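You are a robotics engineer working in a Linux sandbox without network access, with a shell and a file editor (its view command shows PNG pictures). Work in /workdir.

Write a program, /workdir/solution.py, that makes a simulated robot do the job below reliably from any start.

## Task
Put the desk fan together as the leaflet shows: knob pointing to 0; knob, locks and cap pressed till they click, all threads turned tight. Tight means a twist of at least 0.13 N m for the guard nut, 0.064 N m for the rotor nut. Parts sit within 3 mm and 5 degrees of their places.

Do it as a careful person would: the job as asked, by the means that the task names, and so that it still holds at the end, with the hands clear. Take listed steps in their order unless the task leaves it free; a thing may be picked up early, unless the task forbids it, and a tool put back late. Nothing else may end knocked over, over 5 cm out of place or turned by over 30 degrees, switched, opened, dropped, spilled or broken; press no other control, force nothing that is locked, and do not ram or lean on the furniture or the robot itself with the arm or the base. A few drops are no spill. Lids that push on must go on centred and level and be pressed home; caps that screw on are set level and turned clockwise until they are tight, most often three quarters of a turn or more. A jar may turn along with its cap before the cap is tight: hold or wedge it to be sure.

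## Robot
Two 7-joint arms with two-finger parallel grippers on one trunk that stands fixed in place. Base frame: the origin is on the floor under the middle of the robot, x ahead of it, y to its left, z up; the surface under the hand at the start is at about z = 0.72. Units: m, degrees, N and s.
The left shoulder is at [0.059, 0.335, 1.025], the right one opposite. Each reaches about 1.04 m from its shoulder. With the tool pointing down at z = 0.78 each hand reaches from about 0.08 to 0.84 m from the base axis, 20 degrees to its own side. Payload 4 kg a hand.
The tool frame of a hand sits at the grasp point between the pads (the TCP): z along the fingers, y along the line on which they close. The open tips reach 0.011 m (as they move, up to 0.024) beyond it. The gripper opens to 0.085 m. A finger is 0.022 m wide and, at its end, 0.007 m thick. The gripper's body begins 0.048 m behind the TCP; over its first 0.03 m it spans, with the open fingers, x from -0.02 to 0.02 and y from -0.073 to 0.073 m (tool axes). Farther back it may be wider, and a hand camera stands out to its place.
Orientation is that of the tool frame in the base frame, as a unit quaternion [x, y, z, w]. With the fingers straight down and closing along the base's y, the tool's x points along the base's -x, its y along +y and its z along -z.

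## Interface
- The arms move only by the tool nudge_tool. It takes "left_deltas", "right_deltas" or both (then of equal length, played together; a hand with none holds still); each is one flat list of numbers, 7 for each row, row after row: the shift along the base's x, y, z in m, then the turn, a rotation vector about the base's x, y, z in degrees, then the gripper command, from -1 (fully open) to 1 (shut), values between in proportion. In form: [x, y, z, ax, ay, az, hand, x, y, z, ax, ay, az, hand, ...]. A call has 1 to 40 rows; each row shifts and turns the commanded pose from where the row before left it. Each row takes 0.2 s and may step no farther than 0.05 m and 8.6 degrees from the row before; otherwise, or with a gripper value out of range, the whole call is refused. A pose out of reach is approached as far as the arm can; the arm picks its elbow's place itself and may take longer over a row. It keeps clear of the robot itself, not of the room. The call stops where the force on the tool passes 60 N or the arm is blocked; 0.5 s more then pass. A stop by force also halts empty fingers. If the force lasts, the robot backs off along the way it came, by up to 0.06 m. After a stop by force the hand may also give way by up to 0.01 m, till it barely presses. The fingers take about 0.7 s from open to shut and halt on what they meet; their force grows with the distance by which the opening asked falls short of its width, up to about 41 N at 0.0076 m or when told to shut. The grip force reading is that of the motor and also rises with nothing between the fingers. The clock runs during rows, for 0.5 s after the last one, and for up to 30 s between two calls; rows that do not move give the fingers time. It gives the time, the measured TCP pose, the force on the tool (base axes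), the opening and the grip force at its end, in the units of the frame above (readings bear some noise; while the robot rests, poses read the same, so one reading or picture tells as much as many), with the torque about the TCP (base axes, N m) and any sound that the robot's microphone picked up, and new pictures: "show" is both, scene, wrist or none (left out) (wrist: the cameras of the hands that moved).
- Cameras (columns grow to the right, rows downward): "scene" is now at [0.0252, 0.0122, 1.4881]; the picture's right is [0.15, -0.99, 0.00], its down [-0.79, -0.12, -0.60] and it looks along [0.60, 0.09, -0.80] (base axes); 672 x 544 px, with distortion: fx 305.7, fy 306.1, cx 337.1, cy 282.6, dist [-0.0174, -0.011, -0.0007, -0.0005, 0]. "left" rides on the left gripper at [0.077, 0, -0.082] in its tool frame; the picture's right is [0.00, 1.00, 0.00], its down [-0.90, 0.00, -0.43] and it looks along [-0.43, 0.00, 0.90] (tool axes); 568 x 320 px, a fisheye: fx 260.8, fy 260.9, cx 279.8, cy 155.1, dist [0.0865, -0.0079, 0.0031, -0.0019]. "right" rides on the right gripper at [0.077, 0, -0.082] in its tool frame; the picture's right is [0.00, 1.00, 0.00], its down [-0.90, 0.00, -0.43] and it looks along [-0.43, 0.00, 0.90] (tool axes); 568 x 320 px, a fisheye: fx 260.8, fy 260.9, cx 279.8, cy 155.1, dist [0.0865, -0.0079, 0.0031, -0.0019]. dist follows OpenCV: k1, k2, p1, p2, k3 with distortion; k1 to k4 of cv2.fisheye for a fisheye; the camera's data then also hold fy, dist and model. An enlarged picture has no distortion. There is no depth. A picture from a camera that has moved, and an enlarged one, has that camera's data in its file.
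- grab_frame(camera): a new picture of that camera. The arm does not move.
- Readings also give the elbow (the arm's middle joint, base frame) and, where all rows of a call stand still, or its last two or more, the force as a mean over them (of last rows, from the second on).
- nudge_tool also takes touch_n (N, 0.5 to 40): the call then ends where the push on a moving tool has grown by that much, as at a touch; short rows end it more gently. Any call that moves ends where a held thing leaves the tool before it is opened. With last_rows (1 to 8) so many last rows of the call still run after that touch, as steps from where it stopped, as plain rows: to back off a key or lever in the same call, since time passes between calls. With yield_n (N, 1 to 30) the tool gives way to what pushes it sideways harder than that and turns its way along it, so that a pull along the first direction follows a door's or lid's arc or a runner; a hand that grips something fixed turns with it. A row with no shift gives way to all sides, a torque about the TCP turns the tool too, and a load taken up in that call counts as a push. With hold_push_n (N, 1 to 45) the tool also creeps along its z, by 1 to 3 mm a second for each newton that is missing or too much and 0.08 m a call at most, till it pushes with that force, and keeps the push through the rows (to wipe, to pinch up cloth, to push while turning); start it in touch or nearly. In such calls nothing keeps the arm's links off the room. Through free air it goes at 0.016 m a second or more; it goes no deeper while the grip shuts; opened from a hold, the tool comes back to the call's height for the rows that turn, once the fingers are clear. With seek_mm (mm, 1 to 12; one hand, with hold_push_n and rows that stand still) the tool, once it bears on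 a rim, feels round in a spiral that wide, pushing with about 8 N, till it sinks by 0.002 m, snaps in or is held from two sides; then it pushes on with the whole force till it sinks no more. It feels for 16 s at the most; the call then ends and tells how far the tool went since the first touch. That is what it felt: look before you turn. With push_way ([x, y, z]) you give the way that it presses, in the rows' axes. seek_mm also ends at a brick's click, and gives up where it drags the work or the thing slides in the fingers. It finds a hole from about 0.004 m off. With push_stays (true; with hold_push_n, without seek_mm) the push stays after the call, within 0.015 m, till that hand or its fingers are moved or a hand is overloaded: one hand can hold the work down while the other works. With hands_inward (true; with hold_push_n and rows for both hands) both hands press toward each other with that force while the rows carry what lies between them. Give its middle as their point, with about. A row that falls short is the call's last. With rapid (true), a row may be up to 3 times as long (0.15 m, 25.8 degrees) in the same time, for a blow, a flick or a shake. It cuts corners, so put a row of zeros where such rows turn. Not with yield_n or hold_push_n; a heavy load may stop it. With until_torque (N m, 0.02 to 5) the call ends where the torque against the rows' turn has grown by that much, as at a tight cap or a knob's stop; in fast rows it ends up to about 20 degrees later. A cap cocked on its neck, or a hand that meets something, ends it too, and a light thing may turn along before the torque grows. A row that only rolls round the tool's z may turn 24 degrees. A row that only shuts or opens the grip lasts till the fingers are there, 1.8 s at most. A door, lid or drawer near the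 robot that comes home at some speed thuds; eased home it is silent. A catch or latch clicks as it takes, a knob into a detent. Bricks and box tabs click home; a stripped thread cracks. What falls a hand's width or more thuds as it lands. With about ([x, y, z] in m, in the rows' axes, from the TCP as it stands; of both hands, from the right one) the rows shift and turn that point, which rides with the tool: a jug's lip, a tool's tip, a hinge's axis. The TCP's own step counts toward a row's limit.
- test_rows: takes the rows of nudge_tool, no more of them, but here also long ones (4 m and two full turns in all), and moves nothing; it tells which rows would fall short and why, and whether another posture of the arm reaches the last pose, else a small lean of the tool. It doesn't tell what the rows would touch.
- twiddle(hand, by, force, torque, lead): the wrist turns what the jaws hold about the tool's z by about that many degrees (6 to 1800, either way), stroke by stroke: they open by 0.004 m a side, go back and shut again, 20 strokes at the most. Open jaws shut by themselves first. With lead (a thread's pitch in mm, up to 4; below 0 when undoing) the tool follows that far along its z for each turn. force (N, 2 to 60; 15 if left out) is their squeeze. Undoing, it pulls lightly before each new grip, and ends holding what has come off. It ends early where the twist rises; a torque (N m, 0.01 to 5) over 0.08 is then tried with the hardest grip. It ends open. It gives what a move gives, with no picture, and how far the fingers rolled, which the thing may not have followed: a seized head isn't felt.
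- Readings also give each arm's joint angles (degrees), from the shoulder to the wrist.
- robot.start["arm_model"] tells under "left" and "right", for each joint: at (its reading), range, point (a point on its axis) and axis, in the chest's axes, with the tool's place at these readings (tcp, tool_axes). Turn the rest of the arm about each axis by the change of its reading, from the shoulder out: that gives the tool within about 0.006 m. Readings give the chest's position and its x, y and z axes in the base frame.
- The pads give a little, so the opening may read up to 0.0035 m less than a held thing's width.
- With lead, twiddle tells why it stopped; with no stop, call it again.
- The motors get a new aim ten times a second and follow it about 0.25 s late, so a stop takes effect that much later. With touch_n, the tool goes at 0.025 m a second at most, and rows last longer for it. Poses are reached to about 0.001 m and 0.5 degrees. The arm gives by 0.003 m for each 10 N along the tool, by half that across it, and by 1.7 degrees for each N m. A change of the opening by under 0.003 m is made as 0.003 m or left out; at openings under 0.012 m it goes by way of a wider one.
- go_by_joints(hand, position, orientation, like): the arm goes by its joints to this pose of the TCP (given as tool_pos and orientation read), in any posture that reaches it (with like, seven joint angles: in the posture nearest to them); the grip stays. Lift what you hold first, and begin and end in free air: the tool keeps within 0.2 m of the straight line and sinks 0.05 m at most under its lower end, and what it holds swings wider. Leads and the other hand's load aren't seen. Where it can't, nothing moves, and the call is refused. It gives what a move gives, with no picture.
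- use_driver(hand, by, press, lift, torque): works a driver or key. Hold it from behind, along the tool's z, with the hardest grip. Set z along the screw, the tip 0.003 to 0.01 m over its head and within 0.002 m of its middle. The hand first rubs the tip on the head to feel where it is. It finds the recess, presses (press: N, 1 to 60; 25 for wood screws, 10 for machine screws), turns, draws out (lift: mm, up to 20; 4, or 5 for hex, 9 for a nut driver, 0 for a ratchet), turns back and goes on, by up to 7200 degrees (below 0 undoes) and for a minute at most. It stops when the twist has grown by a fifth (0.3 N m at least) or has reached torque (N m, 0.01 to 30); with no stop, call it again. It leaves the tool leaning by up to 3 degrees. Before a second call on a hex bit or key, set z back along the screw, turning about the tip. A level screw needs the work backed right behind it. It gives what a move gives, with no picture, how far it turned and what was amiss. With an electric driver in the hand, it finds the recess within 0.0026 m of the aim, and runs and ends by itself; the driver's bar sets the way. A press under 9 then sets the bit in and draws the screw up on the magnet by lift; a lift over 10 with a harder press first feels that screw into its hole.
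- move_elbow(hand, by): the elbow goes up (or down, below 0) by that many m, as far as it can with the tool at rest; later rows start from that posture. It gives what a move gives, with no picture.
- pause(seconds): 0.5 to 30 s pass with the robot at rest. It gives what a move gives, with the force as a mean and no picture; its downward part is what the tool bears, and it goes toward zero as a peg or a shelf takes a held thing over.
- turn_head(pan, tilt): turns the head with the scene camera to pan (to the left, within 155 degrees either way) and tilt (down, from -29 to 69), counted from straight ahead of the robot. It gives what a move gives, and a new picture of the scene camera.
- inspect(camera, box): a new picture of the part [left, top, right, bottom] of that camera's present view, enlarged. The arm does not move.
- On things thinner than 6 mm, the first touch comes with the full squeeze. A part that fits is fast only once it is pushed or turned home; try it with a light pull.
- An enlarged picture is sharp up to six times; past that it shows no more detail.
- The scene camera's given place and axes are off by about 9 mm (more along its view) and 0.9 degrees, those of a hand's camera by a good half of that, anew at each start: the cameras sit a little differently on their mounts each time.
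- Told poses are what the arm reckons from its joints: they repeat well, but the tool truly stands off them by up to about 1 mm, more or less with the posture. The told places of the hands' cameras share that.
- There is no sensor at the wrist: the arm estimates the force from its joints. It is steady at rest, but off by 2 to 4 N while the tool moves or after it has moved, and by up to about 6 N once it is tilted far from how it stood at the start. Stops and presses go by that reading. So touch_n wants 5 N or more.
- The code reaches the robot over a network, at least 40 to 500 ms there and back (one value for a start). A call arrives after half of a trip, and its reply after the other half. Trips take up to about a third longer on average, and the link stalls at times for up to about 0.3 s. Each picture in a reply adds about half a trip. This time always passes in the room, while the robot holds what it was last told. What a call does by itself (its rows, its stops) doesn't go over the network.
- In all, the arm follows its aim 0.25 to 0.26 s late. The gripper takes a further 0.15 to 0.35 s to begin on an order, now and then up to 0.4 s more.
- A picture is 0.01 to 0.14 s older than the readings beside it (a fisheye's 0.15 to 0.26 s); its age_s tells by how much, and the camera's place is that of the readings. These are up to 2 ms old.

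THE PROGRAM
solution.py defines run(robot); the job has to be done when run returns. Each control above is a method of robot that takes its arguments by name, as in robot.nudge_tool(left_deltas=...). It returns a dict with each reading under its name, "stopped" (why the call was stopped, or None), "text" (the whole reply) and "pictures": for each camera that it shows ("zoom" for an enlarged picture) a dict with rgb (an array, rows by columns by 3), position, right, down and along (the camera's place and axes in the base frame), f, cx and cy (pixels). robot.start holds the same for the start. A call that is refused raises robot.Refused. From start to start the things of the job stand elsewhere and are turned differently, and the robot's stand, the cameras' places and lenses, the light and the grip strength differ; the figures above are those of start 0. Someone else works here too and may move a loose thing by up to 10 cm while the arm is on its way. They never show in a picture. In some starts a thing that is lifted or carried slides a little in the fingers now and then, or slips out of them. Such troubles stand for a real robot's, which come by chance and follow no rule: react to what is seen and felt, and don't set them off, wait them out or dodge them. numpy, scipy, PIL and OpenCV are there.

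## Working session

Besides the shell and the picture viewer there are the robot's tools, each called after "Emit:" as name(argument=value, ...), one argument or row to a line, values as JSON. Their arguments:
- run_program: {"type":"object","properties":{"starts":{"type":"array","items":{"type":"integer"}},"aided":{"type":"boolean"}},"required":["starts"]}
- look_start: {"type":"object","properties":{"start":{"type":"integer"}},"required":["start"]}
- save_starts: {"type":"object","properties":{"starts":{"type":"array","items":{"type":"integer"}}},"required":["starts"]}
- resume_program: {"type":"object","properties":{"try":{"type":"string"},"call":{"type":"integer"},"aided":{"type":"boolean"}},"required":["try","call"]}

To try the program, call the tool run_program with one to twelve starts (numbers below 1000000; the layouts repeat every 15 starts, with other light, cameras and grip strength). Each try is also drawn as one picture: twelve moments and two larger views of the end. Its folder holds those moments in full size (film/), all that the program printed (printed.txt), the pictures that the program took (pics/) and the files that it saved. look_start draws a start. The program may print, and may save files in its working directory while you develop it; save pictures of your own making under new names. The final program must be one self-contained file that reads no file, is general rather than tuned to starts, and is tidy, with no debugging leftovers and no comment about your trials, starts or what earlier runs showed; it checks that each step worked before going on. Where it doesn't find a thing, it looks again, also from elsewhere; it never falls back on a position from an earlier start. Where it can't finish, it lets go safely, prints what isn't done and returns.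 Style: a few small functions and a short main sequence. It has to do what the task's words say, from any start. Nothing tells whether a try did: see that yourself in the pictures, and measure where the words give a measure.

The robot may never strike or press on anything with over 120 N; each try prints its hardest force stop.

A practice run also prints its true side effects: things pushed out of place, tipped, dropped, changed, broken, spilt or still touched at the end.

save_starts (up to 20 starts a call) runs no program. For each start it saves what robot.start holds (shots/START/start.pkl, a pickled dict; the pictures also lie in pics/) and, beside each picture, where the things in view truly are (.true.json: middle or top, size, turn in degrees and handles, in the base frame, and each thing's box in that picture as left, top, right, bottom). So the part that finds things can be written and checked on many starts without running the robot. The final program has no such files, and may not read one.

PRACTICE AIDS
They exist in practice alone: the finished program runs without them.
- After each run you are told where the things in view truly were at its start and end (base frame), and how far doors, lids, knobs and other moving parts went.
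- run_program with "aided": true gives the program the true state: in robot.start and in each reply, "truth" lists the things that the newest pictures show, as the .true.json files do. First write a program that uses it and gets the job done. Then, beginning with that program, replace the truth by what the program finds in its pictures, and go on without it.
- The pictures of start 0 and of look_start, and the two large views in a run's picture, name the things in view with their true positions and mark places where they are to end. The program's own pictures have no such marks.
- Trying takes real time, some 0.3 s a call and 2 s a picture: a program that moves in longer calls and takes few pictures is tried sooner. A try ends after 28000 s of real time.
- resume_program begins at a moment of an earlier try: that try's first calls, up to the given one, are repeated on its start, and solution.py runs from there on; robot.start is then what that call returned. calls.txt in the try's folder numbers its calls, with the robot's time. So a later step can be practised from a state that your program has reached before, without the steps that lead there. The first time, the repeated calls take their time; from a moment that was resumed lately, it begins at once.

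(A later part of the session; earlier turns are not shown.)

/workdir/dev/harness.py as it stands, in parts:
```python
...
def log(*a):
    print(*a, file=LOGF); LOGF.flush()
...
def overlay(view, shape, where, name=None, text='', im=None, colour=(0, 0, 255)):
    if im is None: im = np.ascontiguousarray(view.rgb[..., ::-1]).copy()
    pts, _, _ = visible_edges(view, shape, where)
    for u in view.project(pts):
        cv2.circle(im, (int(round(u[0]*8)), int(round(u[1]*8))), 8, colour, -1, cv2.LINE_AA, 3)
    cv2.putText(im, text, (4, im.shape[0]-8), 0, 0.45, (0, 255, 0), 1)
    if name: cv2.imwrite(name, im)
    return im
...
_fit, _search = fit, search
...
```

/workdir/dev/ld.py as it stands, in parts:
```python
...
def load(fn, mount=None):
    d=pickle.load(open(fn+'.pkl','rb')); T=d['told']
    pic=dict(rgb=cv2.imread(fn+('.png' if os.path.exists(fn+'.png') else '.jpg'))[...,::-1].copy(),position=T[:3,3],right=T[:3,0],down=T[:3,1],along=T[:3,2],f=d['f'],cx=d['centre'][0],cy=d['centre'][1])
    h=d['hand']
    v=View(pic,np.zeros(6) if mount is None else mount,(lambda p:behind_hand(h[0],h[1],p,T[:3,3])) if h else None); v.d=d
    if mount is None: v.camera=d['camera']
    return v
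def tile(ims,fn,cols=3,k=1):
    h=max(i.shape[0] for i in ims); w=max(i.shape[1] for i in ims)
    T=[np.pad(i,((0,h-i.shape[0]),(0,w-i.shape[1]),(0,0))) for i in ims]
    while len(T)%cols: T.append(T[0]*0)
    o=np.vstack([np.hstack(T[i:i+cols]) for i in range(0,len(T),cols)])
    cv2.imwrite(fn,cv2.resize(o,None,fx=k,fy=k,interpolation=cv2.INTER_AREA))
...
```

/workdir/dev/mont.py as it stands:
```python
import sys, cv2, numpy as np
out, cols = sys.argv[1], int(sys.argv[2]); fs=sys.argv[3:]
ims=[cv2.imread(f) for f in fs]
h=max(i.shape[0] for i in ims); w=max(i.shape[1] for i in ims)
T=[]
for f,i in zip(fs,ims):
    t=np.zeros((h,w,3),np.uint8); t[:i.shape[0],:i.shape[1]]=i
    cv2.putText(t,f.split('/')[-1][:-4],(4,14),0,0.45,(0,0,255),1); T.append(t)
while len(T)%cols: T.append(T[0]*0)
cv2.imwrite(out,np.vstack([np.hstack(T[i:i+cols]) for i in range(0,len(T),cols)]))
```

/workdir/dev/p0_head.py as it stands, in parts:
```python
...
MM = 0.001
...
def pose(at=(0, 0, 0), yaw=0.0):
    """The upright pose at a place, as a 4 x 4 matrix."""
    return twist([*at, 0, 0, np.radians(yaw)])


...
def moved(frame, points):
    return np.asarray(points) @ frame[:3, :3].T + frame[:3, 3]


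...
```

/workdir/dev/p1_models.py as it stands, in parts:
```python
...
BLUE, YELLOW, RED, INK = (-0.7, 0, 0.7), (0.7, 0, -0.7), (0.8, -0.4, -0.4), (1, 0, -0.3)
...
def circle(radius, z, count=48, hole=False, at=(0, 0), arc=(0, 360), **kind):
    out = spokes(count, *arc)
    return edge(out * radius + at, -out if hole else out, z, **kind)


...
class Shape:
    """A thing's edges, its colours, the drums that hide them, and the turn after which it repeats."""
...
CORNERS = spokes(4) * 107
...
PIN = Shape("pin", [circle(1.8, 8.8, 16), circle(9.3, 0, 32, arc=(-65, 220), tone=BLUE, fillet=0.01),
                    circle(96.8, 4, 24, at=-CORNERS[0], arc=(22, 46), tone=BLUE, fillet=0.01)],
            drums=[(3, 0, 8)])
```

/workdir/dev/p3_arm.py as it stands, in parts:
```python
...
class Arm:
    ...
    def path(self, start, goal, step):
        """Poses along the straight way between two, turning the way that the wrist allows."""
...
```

```bash
cd /workdir/dev; cat harness.py ld.py; cat sm.sh lg.sh b.sh; ls /workdir/runs | tail -30
```

```text
# ================================================================ development only
import pickle, os, sys, time
np.set_printoptions(precision=4, suppress=True, linewidth=200)
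LOGF = open('log.txt', 'w')
def log(*a):
    print(*a, file=LOGF); LOGF.flush()
def pstr(T):
    return f"({T[0,3]*1000:.1f},{T[1,3]*1000:.1f},{T[2,3]*1000:.1f}) yaw {yaw_of(T):.1f} tilt ({np.degrees(T[0,2]):.1f},{np.degrees(T[1,2]):.1f})"
class Spy:
    def __init__(s, robot, n=0):
        s.r, s.n, s.start, s.Refused, s.truth = robot, n, robot.start, robot.Refused, robot.start.get('truth')
        s.t = robot.start.get('t', 0)
    def __getattr__(s, name):
        f = getattr(s.r, name)
        def call(**k):
            s.n += 1
            r = f(**k)
            s.t = r.get('t', s.t)
            if r.get('truth') is not None and r.get('pictures'): s.truth = r['truth']
            if name not in ('inspect', 'grab_frame'):
                side = k.get('hand') or ('left' if 'left_deltas' in k else 'right')
                opts = {a: b for a, b in k.items() if not a.endswith('deltas')}
                extra = [l for l in r['text'].split('\n') if not l.startswith(('left_', 'right_', 't:', 'chest', 'head')) and 'joints allow' not in l and 'stops so far' not in l]
                if side + '_tool_pos' in r:
                    R = Rotation.from_quat(r[side + '_orientation']).as_matrix()
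                    log(f"  #{s.n} {s.t:.0f}s {name[:5]} {side[0]} {opts or ''} p={np.round(np.array(r[side+'_tool_pos'])*1000,1).tolist()} h={wrap(bearing(R[:,1])+90):.1f} F={r[side+'_force']} T={r[side+'_wrist_torque']} w={r[side+'_grip_width']*1000:.1f} g={r[side+'_grasp_force']} q={np.round(r[side+'_joint angles']).astype(int).tolist()}".replace(', ', ','), *[e[:300] for e in extra])
                else: log(f"  #{s.n} {name}", r['text'][:400])
            return r
        return call
def truth(robot, name):
    robot.grab_frame(camera='scene')
    return [t for t in robot.truth if t['name'] == name]
def truth_pose(t):
    T = pose([*t['centre'][:2], t['foot_top_z'][0]], t['yaw'])
    return T @ pose((0, .04, 0)) if t['name'] == 'desk fan base' else T
def keep(view, name, **more):
    cv2.imwrite(name + '.png', view.rgb[..., ::-1])
    hand = None
    hand = None
    pickle.dump(dict(told=view.told, camera=view.camera, f=view.focal, centre=view.centre, hand=hand, **more), open(name + '.pkl', 'wb'))
def overlay(view, shape, where, name=None, text='', im=None, colour=(0, 0, 255)):
    if im is None: im = np.ascontiguousarray(view.rgb[..., ::-1]).copy()
    pts, _, _ = visible_edges(view, shape, where)
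    for u in view.project(pts):
        cv2.circle(im, (int(round(u[0]*8)), int(round(u[1]*8))), 8, colour, -1, cv2.LINE_AA, 3)
    cv2.putText(im, text, (4, im.shape[0]-8), 0, 0.45, (0, 255, 0), 1)
    if name: cv2.imwrite(name, im)
    return im
SEQ = [0]
_fit, _search = fit, search
QUIET = [0]
def fit(views, shape, guess, spread, about=None, starts=120):
    f = _fit(views, shape, guess, spread, about, starts)
    if not QUIET[0] and starts == 120 and SPY:
        SEQ[0] += 1
        n = f'f{SPY[0].n:04d}_{SEQ[0]%100:02d}_{shape.name.replace(" ", "")}'
        d = inv(guess) @ f.pose
        log(f'fit {n} {f.score:.2f} {pstr(f.pose)} moved {np.round((f.pose-guess)[:3,3]*1000,1).tolist()} {yaw_of(d):.1f}')
        cv2.imwrite(n + '.jpg', overlay(views[-1], shape, f.pose, text=f'{f.score:.2f}'))
    return f
SPY = []
PLANS = {}
_view = Arm.view
def _v(s, point, radius, held=False):
    v = _view(s, point, radius, held)
    if SPY:
        h = (s.tool, s.width)
        pickle.dump(dict(told=v.told, camera=v.camera, f=v.focal, centre=v.centre, hand=h), open(f'v{SPY[0].n:04d}.pkl', 'wb')); cv2.imwrite(f'v{SPY[0].n:04d}.png', v.rgb[..., ::-1])
    return v
Arm.view = _v
SHAPES = {k: v for k, v in list(globals().items()) if isinstance(v, Shape)}
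def save_state(b, tag):
    nm = lambda sh: [k for k, v in SHAPES.items() if v is sh][0]
    d = {k: v for k, v in b.__dict__.items() if k not in ('robot', 'arms', 'loose', 'mounted')}
    d['loose'] = [(nm(t.shape), t.pose) for t in b.loose]; d['mounted'] = [(nm(s), T) for s, T in b.mounted]
    d['arms'] = [{k: v for k, v in a.__dict__.items() if k not in ('robot', 'reply', 'load')} for a in b.arms]; d['n'] = b.robot.n
    pickle.dump(d, open(f'state_{tag}.pkl', 'wb')); log(f'=== {tag} call {b.robot.n} t={b.robot.t:.0f}')
def load_state(robot, fn):
    d = pickle.load(open(fn, 'rb')); b = Bench.__new__(Bench); spy = Spy(robot, d.pop('n')); SPY.append(spy)
    arms = []
    for x in d['arms']:
        a = Arm.__new__(Arm); a.__dict__.update(x); a.robot = spy; a.load = a.spill = None; a.note(robot.start); arms.append(a)
    b.doubts = []; b.misses = []; b.__dict__.update(d); SPY[:] = [spy]; b.robot, b.arms = spy, arms
    b.loose = [Thing(SHAPES[k], T) for k, T in d['loose']]; b.mounted = [(SHAPES[k], T) for k, T in d['mounted']]
    return b
def tr(b, arm, shape, where):
    v = arm.look(shape, where)
    if b.robot.truth: log('TRUE', *[(t['name'][-9:], t['centre'][:2], t['foot_top_z'][0], t['yaw'], t.get('tilt')) for t in b.robot.truth if t['name'] == 'desk fan base' or t['name'] == TNAMES[shape.name] and np.linalg.norm(t['centre'][:2] - where[:2, 3]) < 0.05])
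    return v
TNAMES={'base':'desk fan base','rear guard':'rear fan guard','front guard':'front fan guard','rotor':'fan rotor','guard nut':'guard nut','rotor nut':'rotor nut','knob':'speed knob','lock':'guard lock','cap':'centre cap'}
def resume(robot):
    """the saved state whose hand poses are those of robot.start"""
    import glob
    best = None
    for fn in sorted(glob.glob('/workdir/runs/*/state_*.pkl')):
        d = pickle.load(open(fn, 'rb'))
        e = sum(abs(a['tool'][:3, 3] - robot.start[a['side'] + '_tool_pos']).sum() for a in d['arms'])
        tag = os.path.basename(fn)[6:-4]
        ts = [float(l.split('t=')[1]) for l in open(os.path.dirname(fn) + '/log.txt') if l.startswith(f'=== {tag} ')]
        e += abs(ts[-1] - robot.start['t']) / 1000 if ts else 1
        if best is None or e <= best[0]: best = e, fn
    log('resumed', best)
    return load_state(robot, best[1])
import glob, pickle, time, os
os.chdir('/tmp')
for _f in sorted(glob.glob('/workdir/dev/p[0-9]*.py'))+['/workdir/dev/harness.py']: exec(open(_f).read())
def load(fn, mount=None):
    d=pickle.load(open(fn+'.pkl','rb')); T=d['told']
    pic=dict(rgb=cv2.imread(fn+('.png' if os.path.exists(fn+'.png') else '.jpg'))[...,::-1].copy(),position=T[:3,3],right=T[:3,0],down=T[:3,1],along=T[:3,2],f=d['f'],cx=d['centre'][0],cy=d['centre'][1])
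    h=d['hand']
    v=View(pic,np.zeros(6) if mount is None else mount,(lambda p:behind_hand(h[0],h[1],p,T[:3,3])) if h else None); v.d=d
    if mount is None: v.camera=d['camera']
    return v
def tile(ims,fn,cols=3,k=1):
    h=max(i.shape[0] for i in ims); w=max(i.shape[1] for i in ims)
    T=[np.pad(i,((0,h-i.shape[0]),(0,w-i.shape[1]),(0,0))) for i in ims]
    while len(T)%cols: T.append(T[0]*0)
    o=np.vstack([np.hstack(T[i:i+cols]) for i in range(0,len(T),cols)])
    cv2.imwrite(fn,cv2.resize(o,None,fx=k,fy=k,interpolation=cv2.INTER_AREA))
NAMES={'base':'desk fan base','rear guard':'rear fan guard','front guard':'front fan guard','rotor':'fan rotor','guard nut':'guard nut','rotor nut':'rotor nut','knob':'speed knob','lock':'guard lock','cap':'centre cap'}
def tune(views, mk, p0, T0, free=(1,1,0,0,0,1), drums=(), slacks=(1.5,1.2,0.9,0.7,0.5,0.35,0.25,0.2,0.2), sig=1.0, fixed=(), nuis=0.15):
    names=list(p0); x=np.array([p0[k] for k in names],float); free=np.array(free,float); x0=x.copy(); n=len(x)
    drums=list(drums) or [(0,0,0)]; sg=np.array([1e-3 if k in fixed else sig for k in names])
    sh=lambda x:Shape('',mk(**dict(zip(names,x))),drums=drums)
    TT=lambda d:T0@twist(d*free*[MM,MM,MM,.01,.01,.01])
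    y=np.r_[np.zeros(6),x,np.zeros(3*len(views))]
    TV=lambda y,i:pose(y[6+n+3*i:9+n+3*i]*MM)@TT(y[:6])
    for sl in slacks:
        F=[]; s=sh(y[6:6+n])
        for i,v in enumerate(views):
            s2=Shape('',[s.edges.copy()],drums=drums); s2.edges[:,10]=np.arange(len(s.edges)); idx=visible_edges(v,s2,TV(y,i))[2][:,0].astype(int)
            if len(idx)<3: F.append(None); continue
            P,nr,off,st=edge_candidates(v,s,TV(y,i),3*sl*MM)
            g=max(sl*MM,1.0*np.linalg.norm(P.mean(0)-v.camera[:3,3])/v.focal)
            vo=st/(1+(off/g)**2)**2; k=vo.argmax(1); r=np.arange(len(k))
            F.append(TF(vo.max(1).mean(),P+nr*off[r,k][:,None],nr,vo.max(1),idx))
        def res(y):
            s=sh(y[6:6+n]); out=[]
            for i,(v,f) in enumerate(zip(views,F)):
                if f is None: continue
                T=TV(y,i)
                e=s.edges[f.index]; eye=moved(inv(T),v.camera[:3,3]); P,wall,face,fil=e[:,:3],e[:,3:6],e[:,6:9],e[:,9:10]
                b=unit(np.cross(np.cross(wall,face),eye-P)); b*=np.sign((b*(wall+face)).sum(1,keepdims=True))
                out.append(((moved(T,P+fil*(b-wall-face))-f.points)*f.normals).sum(1)*1000*np.sqrt(f.weights))
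            return np.r_[np.concatenate(out),(y[6:6+n]-x0)*0.2/sg,y[:6]*0.01,y[6+n:]*0.5/nuis]
        r=least_squares(res,y,max_nfev=4); y=r.x
    print(pstr(TT(y[:6])),{k:round(float(a),2) for k,a in zip(names,y[6:6+n])},'score',round(np.mean([f.score for f in F if f]),2),len(F),'nuis',abs(y[6+n:]).max().round(2))
    return sh(y[6:6+n]),TT(y[:6]),F
TF=namedtuple('TF','score points normals weights index')
#!/bin/bash
# sm.sh dir from : summary lines
sed -n "/${2:-.}/,/${3:-@@@}/p" /workdir/runs/$1/log.txt | grep -E "^(plan|landed|released|tightened|touch|pressed|TROUBLE|===|X ${X})|twidd.*stopped|heard|left the tool|hardest" | sed -E 's/ tilt \(-?0.0,-?0.0\)//g; s/\{.hand.*rolled:/ /; s/ strain.*room/ room/; s/p=.*q=\[[-0-9,]*\]//' | cut -c1-${W:-110}
#!/bin/bash
# lg.sh dir from-pattern : log without the plain moves
sed -n "/${2:-.}/,/${3:-@@@}/p" /workdir/runs/$1/log.txt | grep -v -E '^  #[0-9]+ [0-9]+s (nudge|go_by) [lr] (\{.hand.*\})? p=.*q=\[[-0-9,]*\]$' | sed -E 's/ q=\[[-0-9,]*\]//; s/ T=\[[^]]*\]//; s/the commanded pose is now the measured one//; s/np.float64//g' | cut -c1-${W:-210}
#!/bin/bash
cd /workdir/dev; cat p[0-9]*.py harness.py "$@" > /workdir/solution.py; cd /tmp; python3 -m pyflakes /workdir/solution.py 2>/dev/null | head; python3 -c "exec(open('/workdir/solution.py').read())"
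014_start20
014_start3
014_start7
015_start20
016_start20
017_start13
017_start20
017_start3
017_start7
018_start20
019_start20
020_start20
021_start20
022_start20
023_start101
023_start102
023_start104
023_start105
023_start106
023_start107
024_start104
024_start105
024_start106
024_start107
024_start108
024_start109
024_start110
024_start111
024_start112
024_start113
```

```bash
cd /workdir/runs; ls 024_start113 | head -50; ls 024_start113 | wc -l; tail -40 024_start113/log.txt | cut -c1-220
```

```text
calls.txt
f0010_01_digits.jpg
f0012_02_base.jpg
f0012_03_digits.jpg
f0014_04_base.jpg
f0014_05_digits.jpg
f0016_06_base.jpg
f0016_07_digits.jpg
f0018_08_base.jpg
f0018_09_digits.jpg
f0020_10_base.jpg
f0020_11_digits.jpg
f0022_12_base.jpg
f0022_13_digits.jpg
f0024_14_base.jpg
f0024_15_digits.jpg
f0029_16_digits.jpg
f0031_17_base.jpg
f0031_18_digits.jpg
f0033_19_base.jpg
f0033_20_digits.jpg
f0035_21_base.jpg
f0035_22_digits.jpg
f0037_23_base.jpg
f0037_24_digits.jpg
f0039_25_base.jpg
f0039_26_digits.jpg
f0041_27_base.jpg
f0041_28_digits.jpg
f0043_29_base.jpg
f0043_30_digits.jpg
f0045_31_base.jpg
f0045_32_digits.jpg
f0047_33_base.jpg
f0047_34_digits.jpg
f0055_35_tray.jpg
f0057_36_tray.jpg
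f0057_37_tray.jpg
f0061_38_tray.jpg
f0063_39_tray.jpg
f0063_40_tray.jpg
f0068_41_knob.jpg
f0072_42_knob.jpg
f0072_43_knob.jpg
f0075_44_knob.jpg
f0075_45_knob.jpg
f0075_46_knob.jpg
f0079_47_knob.jpg
f0079_48_knob.jpg
f0080_49_digits.jpg
219
  #164 302s nudge r  p=[552.6,-22.0,883.4] h=32.5 F=[0.8,1.6,1.4] T=[-0.14,0.08,0.05] w=59.2 g=0.0 q=[22,47,-21,69,17,67,-11]
fit f0165_83_guardnut 0.68 (551.8,-20.8,834.2) yaw -114.4 tilt (-1.3,0.2) moved [-1.4, 0.9, 1.4] 0.3
  #166 304s nudge r {'touch_n': 7} p=[552.0,-20.8,859.9] h=32.5 F=[-2.2,0.6,1.3] T=[0.12,-0.4,0.16] w=59.2 g=0.0 q=[21,48,-21,71,17,63,-11]
  #167 306s nudge r  p=[553.5,-21.1,860.6] h=32.5 F=[-1.5,0.2,1.6] T=[0.08,-0.25,0.07] w=59.2 g=0.2 q=[22,48,-21,71,17,64,-11]
  #168 307s nudge r  p=[552.4,-21.1,859.8] h=32.5 F=[-1.6,-0.1,1.4] T=[0.25,-0.26,0.1] w=59.2 g=0.0 q=[22,48,-21,71,17,64,-11]
  #169 374s twidd r {'hand': 'right','by': 1440,'torque': 0.19,'lead': 1.5} p=[552.4,-20.8,857.4] h=-157.9 F=[0.3,1.1,0.7] T=[-0.1,0.02,0.11] w=70.4 g=0.1 q=[50,49,36,73,-29,66,-170] fingers rolled: 910.0 strokes: 6
  #170 438s twidd r {'hand': 'right','by': 1440,'torque': 0.19,'lead': 1.5} p=[551.8,-20.8,855.7] h=-158.3 F=[-0.6,1.2,1.6] T=[-0.17,-0.14,0.04] w=70.4 g=0.1 q=[51,50,38,73,-30,67,-170] fingers rolled: 720.0 strokes: 5
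  #171 494s twidd r {'hand': 'right','by': 1440,'torque': 0.19,'lead': 1.5} p=[551.8,-21.1,855.1] h=-98.3 F=[-0.9,0.8,1.5] T=[-0.1,-0.2,0.03] w=70.1 g=0.0 q=[44,48,24,72,-20,65,-117] fingers rolled: 502.0 strokes: 5 stop
  #172 496s nudge r  p=[551.4,-21.0,855.3] h=-98.4 F=[-0.6,0.5,2.1] T=[-0.05,0.33,-0.13] w=47.4 g=48.4 q=[44,48,24,72,-20,65,-117]
  #173 498s nudge r {'hold_push_n': 12,'until_torque': 0.25} p=[551.3,-20.5,855.0] h=-101.8 F=[-3.6,2.2,3.1] T=[-0.18,-0.66,0.08] w=46.7 g=46.7 q=[44,48,25,72,-20,65,-120] stopped in row 6 (right hand): the torque grew b
  #174 499s nudge r  p=[551.3,-20.4,855.1] h=-101.8 F=[-0.6,2.0,1.6] T=[-0.24,-0.22,0.06] w=57.6 g=0.1 q=[44,48,25,72,-20,64,-120]
fit f0175_84_guardnut 0.33 (551.6,-21.1,827.8) yaw -120.5 tilt (-0.7,0.4) moved [-1.2, 0.4, 3.2] -5.7
TROUBLE the guard nut is not where it was
  #176 501s nudge r  p=[551.3,-20.5,854.9] h=-101.8 F=[-0.7,2.0,1.7] T=[-0.25,-0.21,0.11] w=65.6 g=0.0 q=[44,48,25,72,-20,64,-120]
  #177 503s nudge r  p=[551.7,-21.0,970.3] h=-101.8 F=[-2.9,1.5,2.2] T=[-0.18,-0.38,-0.02] w=65.6 g=0.0 q=[44,42,26,61,-18,81,-123]
  #178 508s nudge r  p=[523.3,-40.6,1044.1] h=32.7 F=[-0.6,0.2,0.7] T=[-0.14,-0.1,0.0] w=85.1 g=0.1 q=[29,16,-3,93,1,46,0]
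fit f0179_85_rearguard 0.73 (550.4,-19.9,819.8) yaw -9.1 tilt (0.0,0.0) moved [-1.6, 1.3, -0.2] 0.7
fan rear guard (550.4,-19.9,819.8) yaw -9.1 tilt (0.0,0.0) 0.73
  #180 510s nudge r  p=[553.4,-21.3,969.1] h=32.6 F=[-0.9,1.6,2.6] T=[-0.19,-0.23,0.14] w=85.1 g=0.0 q=[31,41,-2,60,1,79,0]
  #181 512s nudge r  p=[553.6,-22.4,885.1] h=32.0 F=[-3.2,0.4,1.8] T=[0.06,-0.49,0.01] w=85.1 g=0.1 q=[31,44,-2,70,2,65,-1]
  #182 513s nudge r  p=[553.3,-22.7,884.1] h=32.2 F=[-2.2,0.0,2.2] T=[0.13,-0.31,0.01] w=59.2 g=0.0 q=[31,45,-2,70,2,65,-1]
fit f0183_86_guardnut 0.30 (553.1,-20.7,830.1) yaw -120.6 tilt (-0.2,0.6) moved [-0.1, 0.9, -2.8] -5.9
TROUBLE the guard nut is not where it was
  #184 516s nudge r  p=[553.4,-22.6,884.1] h=32.2 F=[-2.2,0.0,2.2] T=[0.12,-0.32,0.02] w=67.2 g=0.2 q=[31,45,-2,70,2,65,-1]
  #185 517s nudge r  p=[553.1,-21.9,970.3] h=32.2 F=[-0.3,1.3,-0.5] T=[-0.15,-0.12,0.0] w=67.2 g=0.0 q=[31,40,-2,62,1,78,-1]
  #186 519s nudge r  p=[522.1,-39.0,1045.0] h=32.5 F=[-1.0,0.5,-0.2] T=[-0.08,-0.21,-0.12] w=85.1 g=0.0 q=[29,16,-4,93,2,46,-1]
fit f0187_87_rearguard 0.72 (551.0,-19.9,820.3) yaw -9.1 tilt (0.0,0.0) moved [0.6, 0.0, 0.3] 0.0
fan rear guard (551.0,-19.9,820.4) yaw -9.1 tilt (0.0,0.0) 0.72
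  #188 522s nudge r  p=[553.4,-21.6,969.8] h=32.4 F=[-0.5,-0.3,2.4] T=[0.12,-0.03,0.05] w=85.1 g=0.1 q=[30,41,-3,61,2,78,0]
  #189 523s nudge r  p=[553.3,-21.5,883.7] h=32.4 F=[-1.1,0.5,0.9] T=[-0.01,-0.23,0.11] w=85.1 g=0.0 q=[30,45,-3,70,2,66,-1]
  #190 524s nudge r  p=[553.2,-21.4,883.9] h=32.4 F=[-1.2,0.5,0.9] T=[0.0,-0.23,0.13] w=59.2 g=0.2 q=[30,45,-3,70,2,66,-1]
fit f0191_88_guardnut 0.30 (553.1,-21.8,833.5) yaw -115.1 tilt (-0.6,0.1) moved [-0.1, -0.2, 0.7] -0.4
TROUBLE the guard nut is not where it was
  #192 526s nudge r  p=[553.2,-21.4,883.8] h=32.4 F=[-1.1,0.4,0.9] T=[0.01,-0.21,0.12] w=67.2 g=0.0 q=[30,45,-3,70,2,66,-1]
  #193 528s nudge r  p=[553.1,-21.6,970.0] h=32.4 F=[-1.5,1.7,0.8] T=[-0.25,-0.31,-0.06] w=67.2 g=0.0 q=[30,41,-3,61,2,78,-1]
  #194 530s nudge r  p=[522.5,-38.7,1045.8] h=32.5 F=[-1.9,0.4,0.9] T=[-0.03,-0.27,-0.12] w=85.1 g=0.0 q=[28,16,-4,92,2,46,-1]
fit f0195_89_rearguard 0.72 (550.2,-19.9,819.4) yaw -9.1 tilt (0.0,0.0) moved [-0.8, -0.0, -0.6] 0.0
fan rear guard (550.2,-19.9,819.2) yaw -9.1 tilt (0.0,0.0) 0.73
  #196 534s nudge r  p=[379.5,-500.1,1039.1] h=-29.8 F=[-1.8,0.8,1.6] T=[-0.16,-0.35,0.13] w=85.1 g=0.0 q=[-7,8,25,99,-4,73,3]
  #197 536s go_by r {'hand': 'right','position': [0.38,-0.5,1.04],'like': [-10,10,-25,100,5,70,0],'orientation': [0.9659258262890682,-0.2588190451025207,-1.5848095757158822e-17,5.914589856893348e-17]} p=[379.9,-499.7,104
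```

```bash
cd /workdir/runs/024_start113; python3 /workdir/dev/mont.py /tmp/m.png 2 f0165_83_guardnut.jpg f0175_84_guardnut.jpg v0175.png f0183_86_guardnut.jpg
```

```text
(no output)
```

View /tmp/m.png

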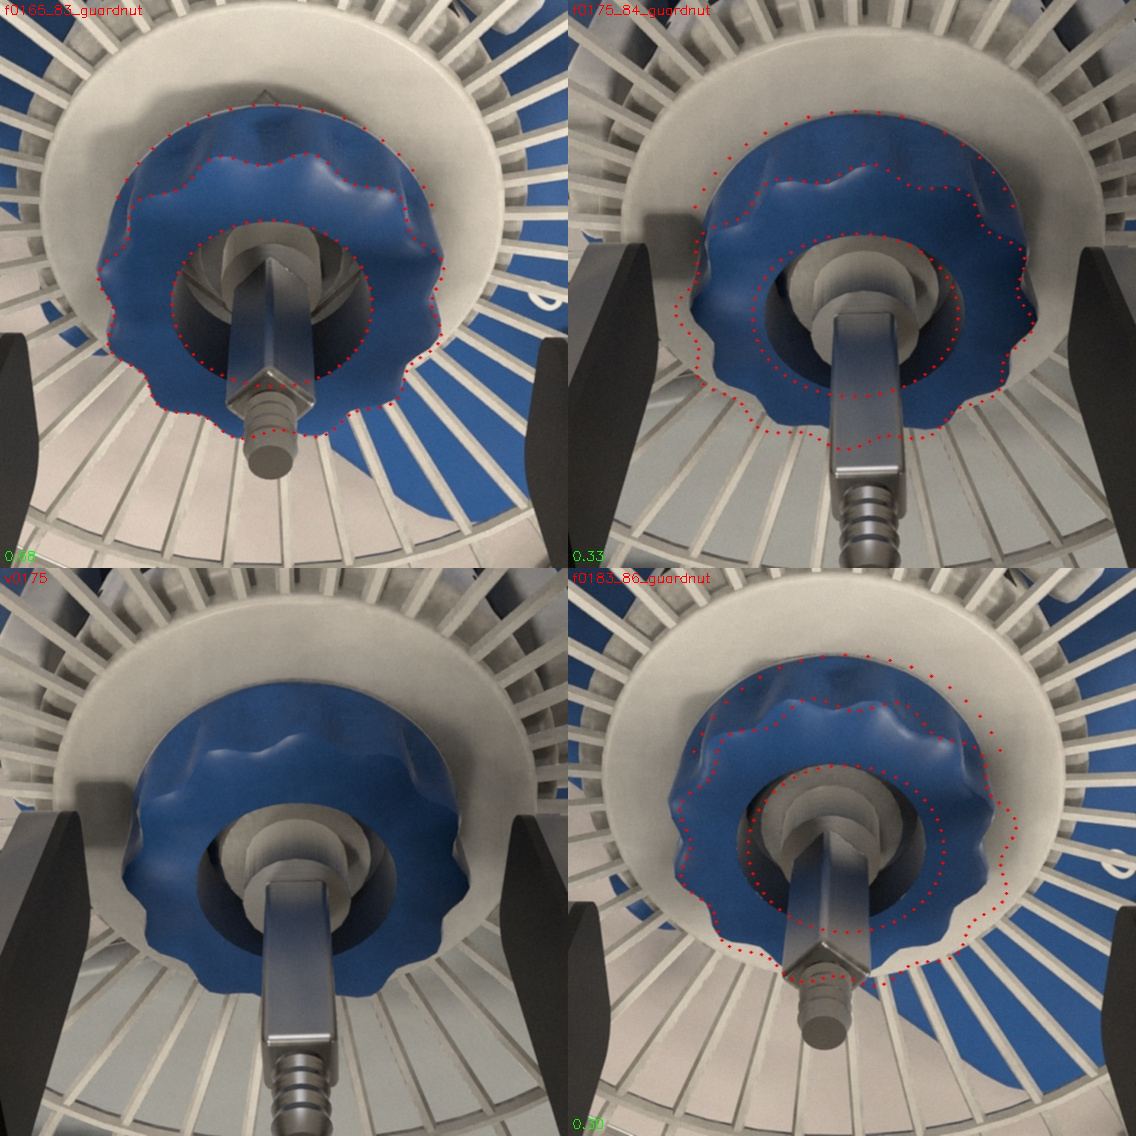

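```bash
cd /workdir/dev; W=170 ./lg.sh 024_start112 "=== s6" | head -70
```

```text
=== s6 call 329 t=970
plan lock cost 0.57 right open 30 lean 20 roll -3 9 strain 0.00 0.05 room 10.3 4.1 seat yaw -135 at (699.9,-298.7,724.0) yaw -0.0 tilt (0.0,0.0)
fit f0332_51_lock 0.77 (699.0,-300.6,724.2) yaw -0.0 tilt (0.0,0.0) moved [-1.0, -1.9, 0.2] 0.0
  #334 1005s nudge r {'touch_n': 8} p=[694.6,-300.6,774.4] h=-0.2 F=[1.4,0.0,1.2] w=30.0 g=0.0
  #335 1007s nudge r {'touch_n': 7} p=[694.5,-300.3,754.8] h=0.2 F=[0.6,0.0,1.0] w=30.0 g=0.1
fit f0336_52_lock 0.80 (698.7,-300.6,723.4) yaw -0.0 tilt (0.0,0.0) moved [-0.2, -0.0, -0.8] 0.0
fit f0336_53_lock 0.75 (698.8,-300.6,723.4) yaw -0.0 tilt (0.0,0.0) moved [0.0, -0.0, -0.0] 0.0
fit f0339_54_lock 0.70 (699.4,-298.5,753.8) yaw 0.1 tilt (0.1,-0.2) moved [-0.2, 1.6, 0.0] -0.0
fit f0339_55_lock 0.80 (699.2,-298.4,753.5) yaw 0.1 tilt (0.4,-0.2) moved [-0.4, 1.8, -0.3] -0.0
fit f0339_56_lock 0.83 (699.2,-298.3,753.4) yaw 0.1 tilt (0.4,-0.2) moved [-0.0, 0.1, -0.1] -0.0
fit f0343_57_lock 0.79 (674.3,61.2,917.8) yaw 41.9 tilt (0.0,-0.2) moved [0.6, 0.8, -0.1] 0.0
fit f0343_58_lock 0.89 (674.7,61.4,918.5) yaw 41.9 tilt (-0.7,-0.8) moved [1.0, 1.0, 0.6] 0.0
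fit f0343_59_lock 0.90 (674.8,61.5,918.6) yaw 41.9 tilt (-0.8,-0.8) moved [0.0, 0.0, 0.1] 0.0
fit f0344_60_pin 0.33 (688.1,73.7,869.2) yaw -2.9 tilt (0.0,0.0) moved [-0.3, -0.4, 0.0] -0.0
TROUBLE the fan is not where it was
  #348 1033s nudge r {'touch_n': 6} p=[694.8,-300.4,755.3] h=0.5 F=[-0.4,0.5,4.0] w=16.1 g=40.9
fit f0350_61_lock 0.84 (699.3,-298.9,724.4) yaw 0.2 tilt (-0.9,-0.2) moved [-0.8, -0.2, 0.2] 0.0
fit f0356_62_frontguard 0.77 (611.5,2.1,864.3) yaw -2.9 tilt (0.0,0.0) moved [2.5, -0.3, 0.3] 0.0
fan front guard (611.5,2.1,864.4) yaw -2.9 tilt (0.0,0.0) 0.77
fit f0360_63_tray 0.82 (639.6,-219.9,720.3) yaw 89.9 tilt (0.0,0.0) moved [-2.5, -0.2, 0.0] 0.1
overview cap ([783.0, -294.0, 724.0], 0.76)
overview lock ([700.0, -299.0, 724.0], 0.91) ([716.0, -349.0, 720.0], 0.64)
overview lock ([716.0, -349.0, 720.0], 0.64)
plan lock cost 0.61 right open 30 lean 20 roll -3 9 strain 0.00 0.08 room 10.4 4.1 seat yaw -135 at (699.6,-298.9,724.0) yaw 0.0 tilt (0.0,0.0)
fit f0363_64_lock 0.79 (699.3,-299.0,724.1) yaw 0.0 tilt (0.0,0.0) moved [-0.3, -0.0, 0.1] 0.0
  #365 1091s nudge r {'touch_n': 8} p=[694.9,-298.6,774.2] h=0.0 F=[0.7,1.2,1.5] w=30.4 g=0.0
  #366 1094s nudge r {'touch_n': 7} p=[694.4,-299.3,755.3] h=-0.1 F=[1.7,-1.1,0.2] w=30.4 g=0.1
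fit f0367_65_lock 0.80 (699.2,-299.0,724.1) yaw 0.0 tilt (0.0,0.0) moved [-0.1, -0.1, -0.1] 0.0
fit f0367_66_lock 0.79 (699.3,-299.0,724.2) yaw 0.0 tilt (0.0,0.0) moved [0.1, 0.0, 0.2] 0.0
fit f0370_67_lock 0.71 (699.0,-298.7,754.8) yaw 0.1 tilt (0.2,-0.0) moved [-0.1, 1.1, -0.0] -0.0
fit f0370_68_lock 0.82 (698.7,-298.6,753.8) yaw 0.1 tilt (0.3,-0.1) moved [-0.5, 1.2, -1.0] -0.0
fit f0370_69_lock 0.82 (698.7,-298.5,753.7) yaw 0.1 tilt (0.3,-0.1) moved [-0.0, 0.0, -0.1] 0.0
fit f0374_70_lock 0.85 (676.1,61.0,918.7) yaw 42.2 tilt (-0.3,0.2) moved [0.4, 0.4, -0.0] -0.0
fit f0374_71_lock 0.91 (676.5,61.3,919.2) yaw 42.2 tilt (-1.1,-0.4) moved [0.8, 0.6, 0.5] -0.0
fit f0374_72_lock 0.90 (676.5,61.3,919.2) yaw 42.2 tilt (-1.2,-0.5) moved [0.0, 0.0, 0.0] -0.0
fit f0375_73_pin 0.31 (688.2,73.9,869.2) yaw -2.8 tilt (0.0,0.0) moved [-2.7, 0.0, 0.0] 0.1
TROUBLE the fan is not where it was
  #379 1119s nudge r {'touch_n': 6} p=[695.4,-299.2,755.6] h=-0.4 F=[0.2,1.2,3.7] w=16.1 g=40.5
fit f0381_74_lock 0.87 (700.5,-297.8,724.1) yaw -0.3 tilt (-1.0,-0.2) moved [-0.3, -0.1, 0.2] 0.0
fit f0387_75_frontguard 0.76 (611.7,1.8,864.5) yaw -2.8 tilt (0.0,0.0) moved [0.2, -0.2, 0.5] 0.0
fan front guard (611.7,1.8,864.7) yaw -2.8 tilt (0.0,0.0) 0.77
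fit f0391_76_tray 0.92 (639.5,-219.7,720.3) yaw 90.0 tilt (0.0,0.0) moved [-0.1, 0.3, 0.1] 0.0
overview cap ([783.0, -293.0, 724.0], 0.86)
overview lock ([701.0, -297.0, 724.0], 0.99) ([716.0, -349.0, 720.0], 0.75)
overview lock ([716.0, -349.0, 720.0], 0.75)
plan lock cost 0.61 right open 30 lean 20 roll -3 9 strain 0.00 0.08 room 9.9 4.1 seat yaw -135 at (700.8,-297.4,724.0) yaw -0.0 tilt (0.0,0.0)
fit f0394_77_lock 0.79 (700.8,-297.6,724.2) yaw -0.0 tilt (0.0,0.0) moved [-0.0, -0.2, 0.2] 0.0
  #396 1175s nudge r {'touch_n': 8} p=[695.9,-296.6,774.1] h=-0.2 F=[0.3,0.3,1.4] w=30.0 g=0.1
  #397 1177s nudge r {'touch_n': 7} p=[696.3,-297.3,755.5] h=-0.2 F=[-0.1,-0.2,0.8] w=30.0 g=0.1
fit f0398_78_lock 0.80 (700.6,-297.8,724.2) yaw -0.0 tilt (0.0,0.0) moved [-0.2, -0.2, -0.0] 0.0
fit f0398_79_lock 0.77 (700.8,-297.7,724.6) yaw -0.0 tilt (0.0,0.0) moved [0.2, 0.1, 0.4] 0.0
fit f0401_80_lock 0.57 (700.7,-296.8,754.5) yaw -0.0 tilt (0.2,-0.1) moved [-0.1, 1.6, -0.0] -0.0
fit f0401_81_lock 0.73 (700.5,-296.5,753.9) yaw -0.0 tilt (0.6,-0.1) moved [-0.4, 1.8, -0.6] -0.0
fit f0401_82_lock 0.81 (700.4,-296.3,753.7) yaw -0.0 tilt (0.5,-0.1) moved [-0.1, 0.2, -0.3] 0.0
fit f0405_83_lock 0.79 (676.6,60.6,917.1) yaw 42.2 tilt (0.0,-0.0) moved [0.6, 0.6, -0.1] 0.0
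fit f0405_84_lock 0.86 (677.0,60.8,917.6) yaw 42.2 tilt (-0.9,-0.7) moved [1.0, 0.8, 0.4] -0.0
fit f0405_85_lock 0.86 (677.1,60.8,917.6) yaw 42.2 tilt (-1.0,-0.7) moved [0.0, 0.0, 0.0] 0.0
fit f0406_86_pin 0.26 (688.2,74.0,869.2) yaw -2.8 tilt (0.0,0.0) moved [-2.8, 0.3, 0.0] 0.1
TROUBLE the fan is not where it was
  #410 1203s nudge r {'touch_n': 6} p=[696.7,-297.7,755.9] h=-0.0 F=[-0.7,-0.6,3.5] w=16.1 g=41.4
fit f0412_87_lock 0.84 (701.5,-296.1,724.4) yaw 0.2 tilt (-0.8,0.2) moved [-0.6, 0.2, -0.2] 0.0
fit f0418_88_frontguard 0.76 (611.6,2.3,864.3) yaw -2.8 tilt (0.0,0.0) moved [-0.2, 0.5, 0.3] 0.0
fan front guard (611.6,2.3,864.5) yaw -2.8 tilt (0.0,0.0) 0.76
fit f0422_89_tray 0.87 (639.5,-219.9,720.3) yaw 89.9 tilt (0.0,0.0) moved [0.0, -0.3, 0.0] -0.0
overview cap ([783.0, -294.0, 724.0], 0.78)
overview lock ([701.0, -296.0, 724.0], 0.95) ([716.0, -349.0, 720.0], 0.73)
overview lock ([716.0, -349.0, 720.0], 0.73)
plan lock cost 0.61 right open 30 lean 20 roll -3 9 strain 0.00 0.09 room 10.4 4.1 seat yaw -135 at (701.5,-296.1,724.0) yaw -0.0 tilt (0.0,0.0)
fit f0425_90_lock 0.78 (701.0,-296.1,724.1) yaw -0.0 tilt (0.0,0.0) moved [-0.5, 0.1, 0.1] 0.0
  #427 1260s nudge r {'touch_n': 8} p=[696.2,-295.6,775.2] h=0.3 F=[1.4,0.6,-0.1] w=30.4 g=0.1
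```

```bash
cd /workdir/runs; grep -h "_pin " 02[234]_start*/log.txt | awk '{printf "%s ", $3}'; echo; python3 /workdir/dev/mont.py /tmp/m.png 3 024_start112/f0344_60_pin.jpg 024_start112/f0406_86_pin.jpg $(ls 024_start107/*pin.jpg | head -4); grep -h -E "_pin |TROUBLE|heard" 024_start107/log.txt | cut -c1-150
```

```text
0.82 0.73 0.71 0.77 0.79 0.72 0.68 0.69 0.91 0.63 0.69 0.78 0.74 0.82 0.65 0.65 1.03 0.33 0.81 0.33 0.29 0.37 0.86 0.45 0.66 0.49 0.76 0.78 0.69 0.64 0.72 0.88 0.78 0.71 0.70 0.33 0.31 0.26 0.23 0.29 0.29 
TROUBLE the knob does not sit right
  #128 242s nudge r  p=[661.4,21.9,789.6] h=30.5 F=[0.6,-1.0,21.5] T=[0.11,0.17,0.0] w=0.0 g=30.5 q=[20,62,-26,58,28,55,-15] heard: snap
  #309 900s nudge r  p=[723.0,-163.2,921.1] h=0.1 F=[-0.4,2.4,0.5] T=[-0.35,-0.11,-0.18] w=0.0 g=32.8 q=[12,44,-9,68,15,50,-25] heard: thud stopped in
TROUBLE the part slipped out of the fingers
fit f0336_54_pin 1.03 (457.4,-54.8,869.2) yaw -181.0 tilt (0.0,0.0) moved [-0.8, 0.0, 0.0] -0.0
  #354 996s nudge r  p=[457.5,-54.0,907.4] h=35.2 F=[-1.0,-1.1,15.3] T=[0.2,0.03,0.21] w=0.0 g=30.8 q=[19,34,-24,91,15,59,-13] heard: snap
fit f0374_70_pin 0.33 (610.6,93.8,869.2) yaw -1.0 tilt (0.0,0.0) moved [-0.7, 0.1, 0.0] 0.0
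TROUBLE the fan is not where it was
  #401 1124s nudge r  p=[734.6,-218.0,902.1] h=0.3 F=[-0.7,1.9,0.5] T=[-0.3,-0.2,-0.08] w=0.0 g=28.8 q=[6,45,-10,70,16,46,-20] heard: thud stopped in 
TROUBLE the part slipped out of the fingers
TROUBLE the fingers missed the lock
TROUBLE the lock is not where it was
fit f0465_00_pin 0.81 (460.7,96.7,869.2) yaw 89.0 tilt (0.0,0.0) moved [0.0, 0.2, 0.0] 0.1
  #485 1334s nudge l  p=[460.8,96.6,908.0] h=-30.5 F=[-1.0,3.5,22.2] T=[-0.04,0.09,0.06] w=0.0 g=30.3 q=[14,31,-25,95,15,57,-13] heard: snap
fit f0507_16_pin 0.33 (610.5,93.5,869.2) yaw -1.0 tilt (0.0,0.0) moved [-1.6, -0.6, 0.0] 0.0
TROUBLE the fan is not where it was
TROUBLE the part slipped out of the fingers
TROUBLE the fingers missed the lock
fit f0579_41_pin 0.29 (611.5,94.5,869.2) yaw -1.0 tilt (0.0,0.0) moved [-0.7, 0.4, 0.0] 0.0
TROUBLE the fan is not where it was
fit f0610_53_pin 0.37 (610.5,93.5,869.2) yaw -1.0 tilt (0.0,0.0) moved [-1.3, -0.3, 0.0] 0.0
TROUBLE the fan is not where it was
TROUBLE the lock is not where it was
```

View /tmp/m.png

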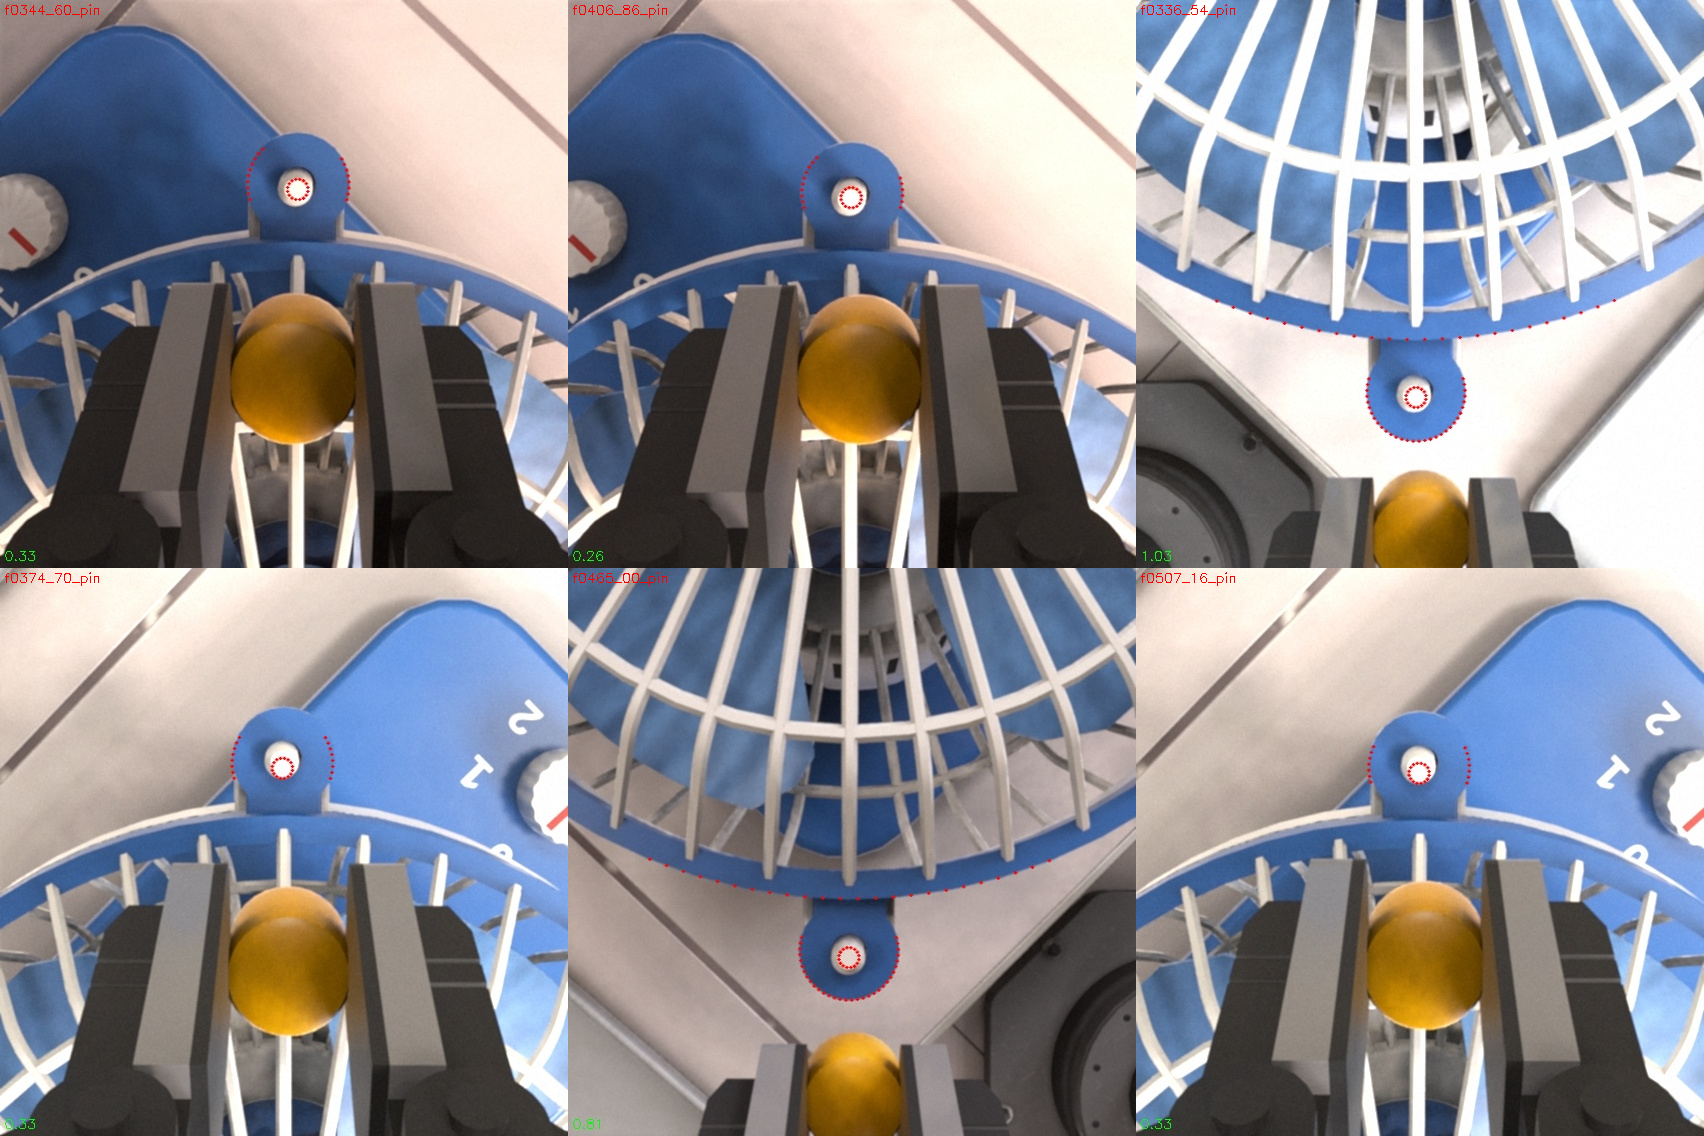

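```bash
cd /workdir/dev; cat > /tmp/pin.py <<'E'
exec(open('/workdir/dev/ld.py').read())
import re
items=[]
for lg in sorted(glob.glob('/workdir/runs/02[234]_start*/log.txt')):
    for l in open(lg):
        m=re.match(r'fit f(\d+)_\d+_pin (\S+) \(([^)]*)\) yaw (\S+)',l)
        if m: items.append((os.path.dirname(lg)+'/v'+m[1],float(m[2]),pose(np.array(eval(m[3]))*MM,float(m[4]))))
views=[]
for fn,s,T in items:
    v=load(fn); h=v.d['hand']; 
    views.append(v)
def mk(hole=3.1,bulge=2.8,zb=5,lug=-3):
    return Shape("pin", [circle(1.8, 8.8, 12), circle(bulge,zb,24,tone=YELLOW), 
                    circle(9.3, 0, 32, arc=(-65, 220), tone=BLUE, fillet=0.01),
                    circle(9.3, lug, 32, arc=(-65, 220), tone=BLUE, facing=-1),
                    circle(96.8, 4, 24, at=-CORNERS[0], arc=(22, 46), tone=BLUE, fillet=0.01),
                    circle(96.8, -5.2, 24, at=-CORNERS[0], arc=(22, 46), tone=BLUE, facing=-1)],
            drums=[(2, 0, 8)])
ims=[]
for name,sh in (('old',PIN),('new',mk()),('new2',mk(bulge=3,zb=3))):
    out=[]
    for v,(fn,s,T) in zip(views,items):
        f=_fit([v],sh,pose((0.001,-0.001,0))@T,(2,2,.7,0,0,.7),pose(moved(T,sh.middle)))
        out.append((f.score,np.linalg.norm((f.pose-T)[:2,3])*1000))
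        if name=='new' and (s<0.5 or len(ims)<2) and len(ims)<9: ims.append(overlay(v,sh,f.pose,text=f'{f.score:.2f}')[60:400,120:440])
    print(name,' '.join(f'{a:.2f}/{b:.1f}' for a,b in out))
tile(ims,'/tmp/m.png',3,1.5)
E
python3 /tmp/pin.py
```

```text
old 0.83/0.0 0.73/0.0 0.71/0.0 0.77/0.0 0.79/0.0 0.70/0.1 0.68/0.0 0.69/0.1 0.91/0.0 0.63/0.1 0.69/0.0 0.79/0.1 0.74/0.0 0.83/0.0 0.65/0.0 0.65/0.0 1.03/0.0 0.33/0.1 0.81/0.0 0.32/0.1 0.28/0.1 0.34/0.1 0.87/0.0 0.45/0.1 0.67/0.1 0.49/0.1 0.77/0.1 0.79/0.1 0.68/0.0 0.62/0.1 0.71/0.0 0.89/0.1 0.78/0.1 0.71/0.1 0.70/0.0 0.33/0.0 0.33/0.3 0.29/0.2 0.29/1.6 0.30/0.2 0.30/0.2
new 0.61/0.2 0.65/0.0 0.63/0.0 0.65/0.0 0.70/0.1 0.57/0.1 0.59/0.1 0.51/0.3 0.74/0.0 0.63/0.3 0.54/0.1 0.72/0.1 0.65/0.0 0.71/0.0 0.66/0.0 0.60/0.2 0.94/0.0 0.51/1.2 0.71/0.1 0.49/1.1 0.54/0.1 0.49/1.2 0.73/0.0 0.53/0.1 0.65/0.0 0.58/0.1 0.68/0.1 0.68/0.1 0.70/0.5 0.68/0.5 0.66/0.1 0.72/0.1 0.70/0.1 0.64/0.1 0.62/0.0 0.57/0.2 0.56/0.1 0.57/0.0 0.56/1.5 0.55/0.0 0.55/0.2
new2 0.66/0.2 0.72/0.0 0.70/0.1 0.71/0.0 0.73/0.0 0.67/0.1 0.67/0.2 0.57/0.4 0.83/0.0 0.68/0.2 0.63/0.1 0.76/0.0 0.70/0.1 0.72/0.0 0.67/0.1 0.68/0.2 0.97/0.1 0.54/1.1 0.79/0.0 0.52/1.0 0.56/0.1 0.53/1.1 0.79/0.0 0.60/0.1 0.71/0.1 0.64/0.1 0.73/0.1 0.72/0.0 0.72/0.4 0.67/0.5 0.73/0.0 0.80/0.0 0.76/0.1 0.65/0.1 0.67/0.0 0.55/0.2 0.56/0.2 0.56/0.2 0.55/1.5 0.56/0.1 0.55/0.2
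```

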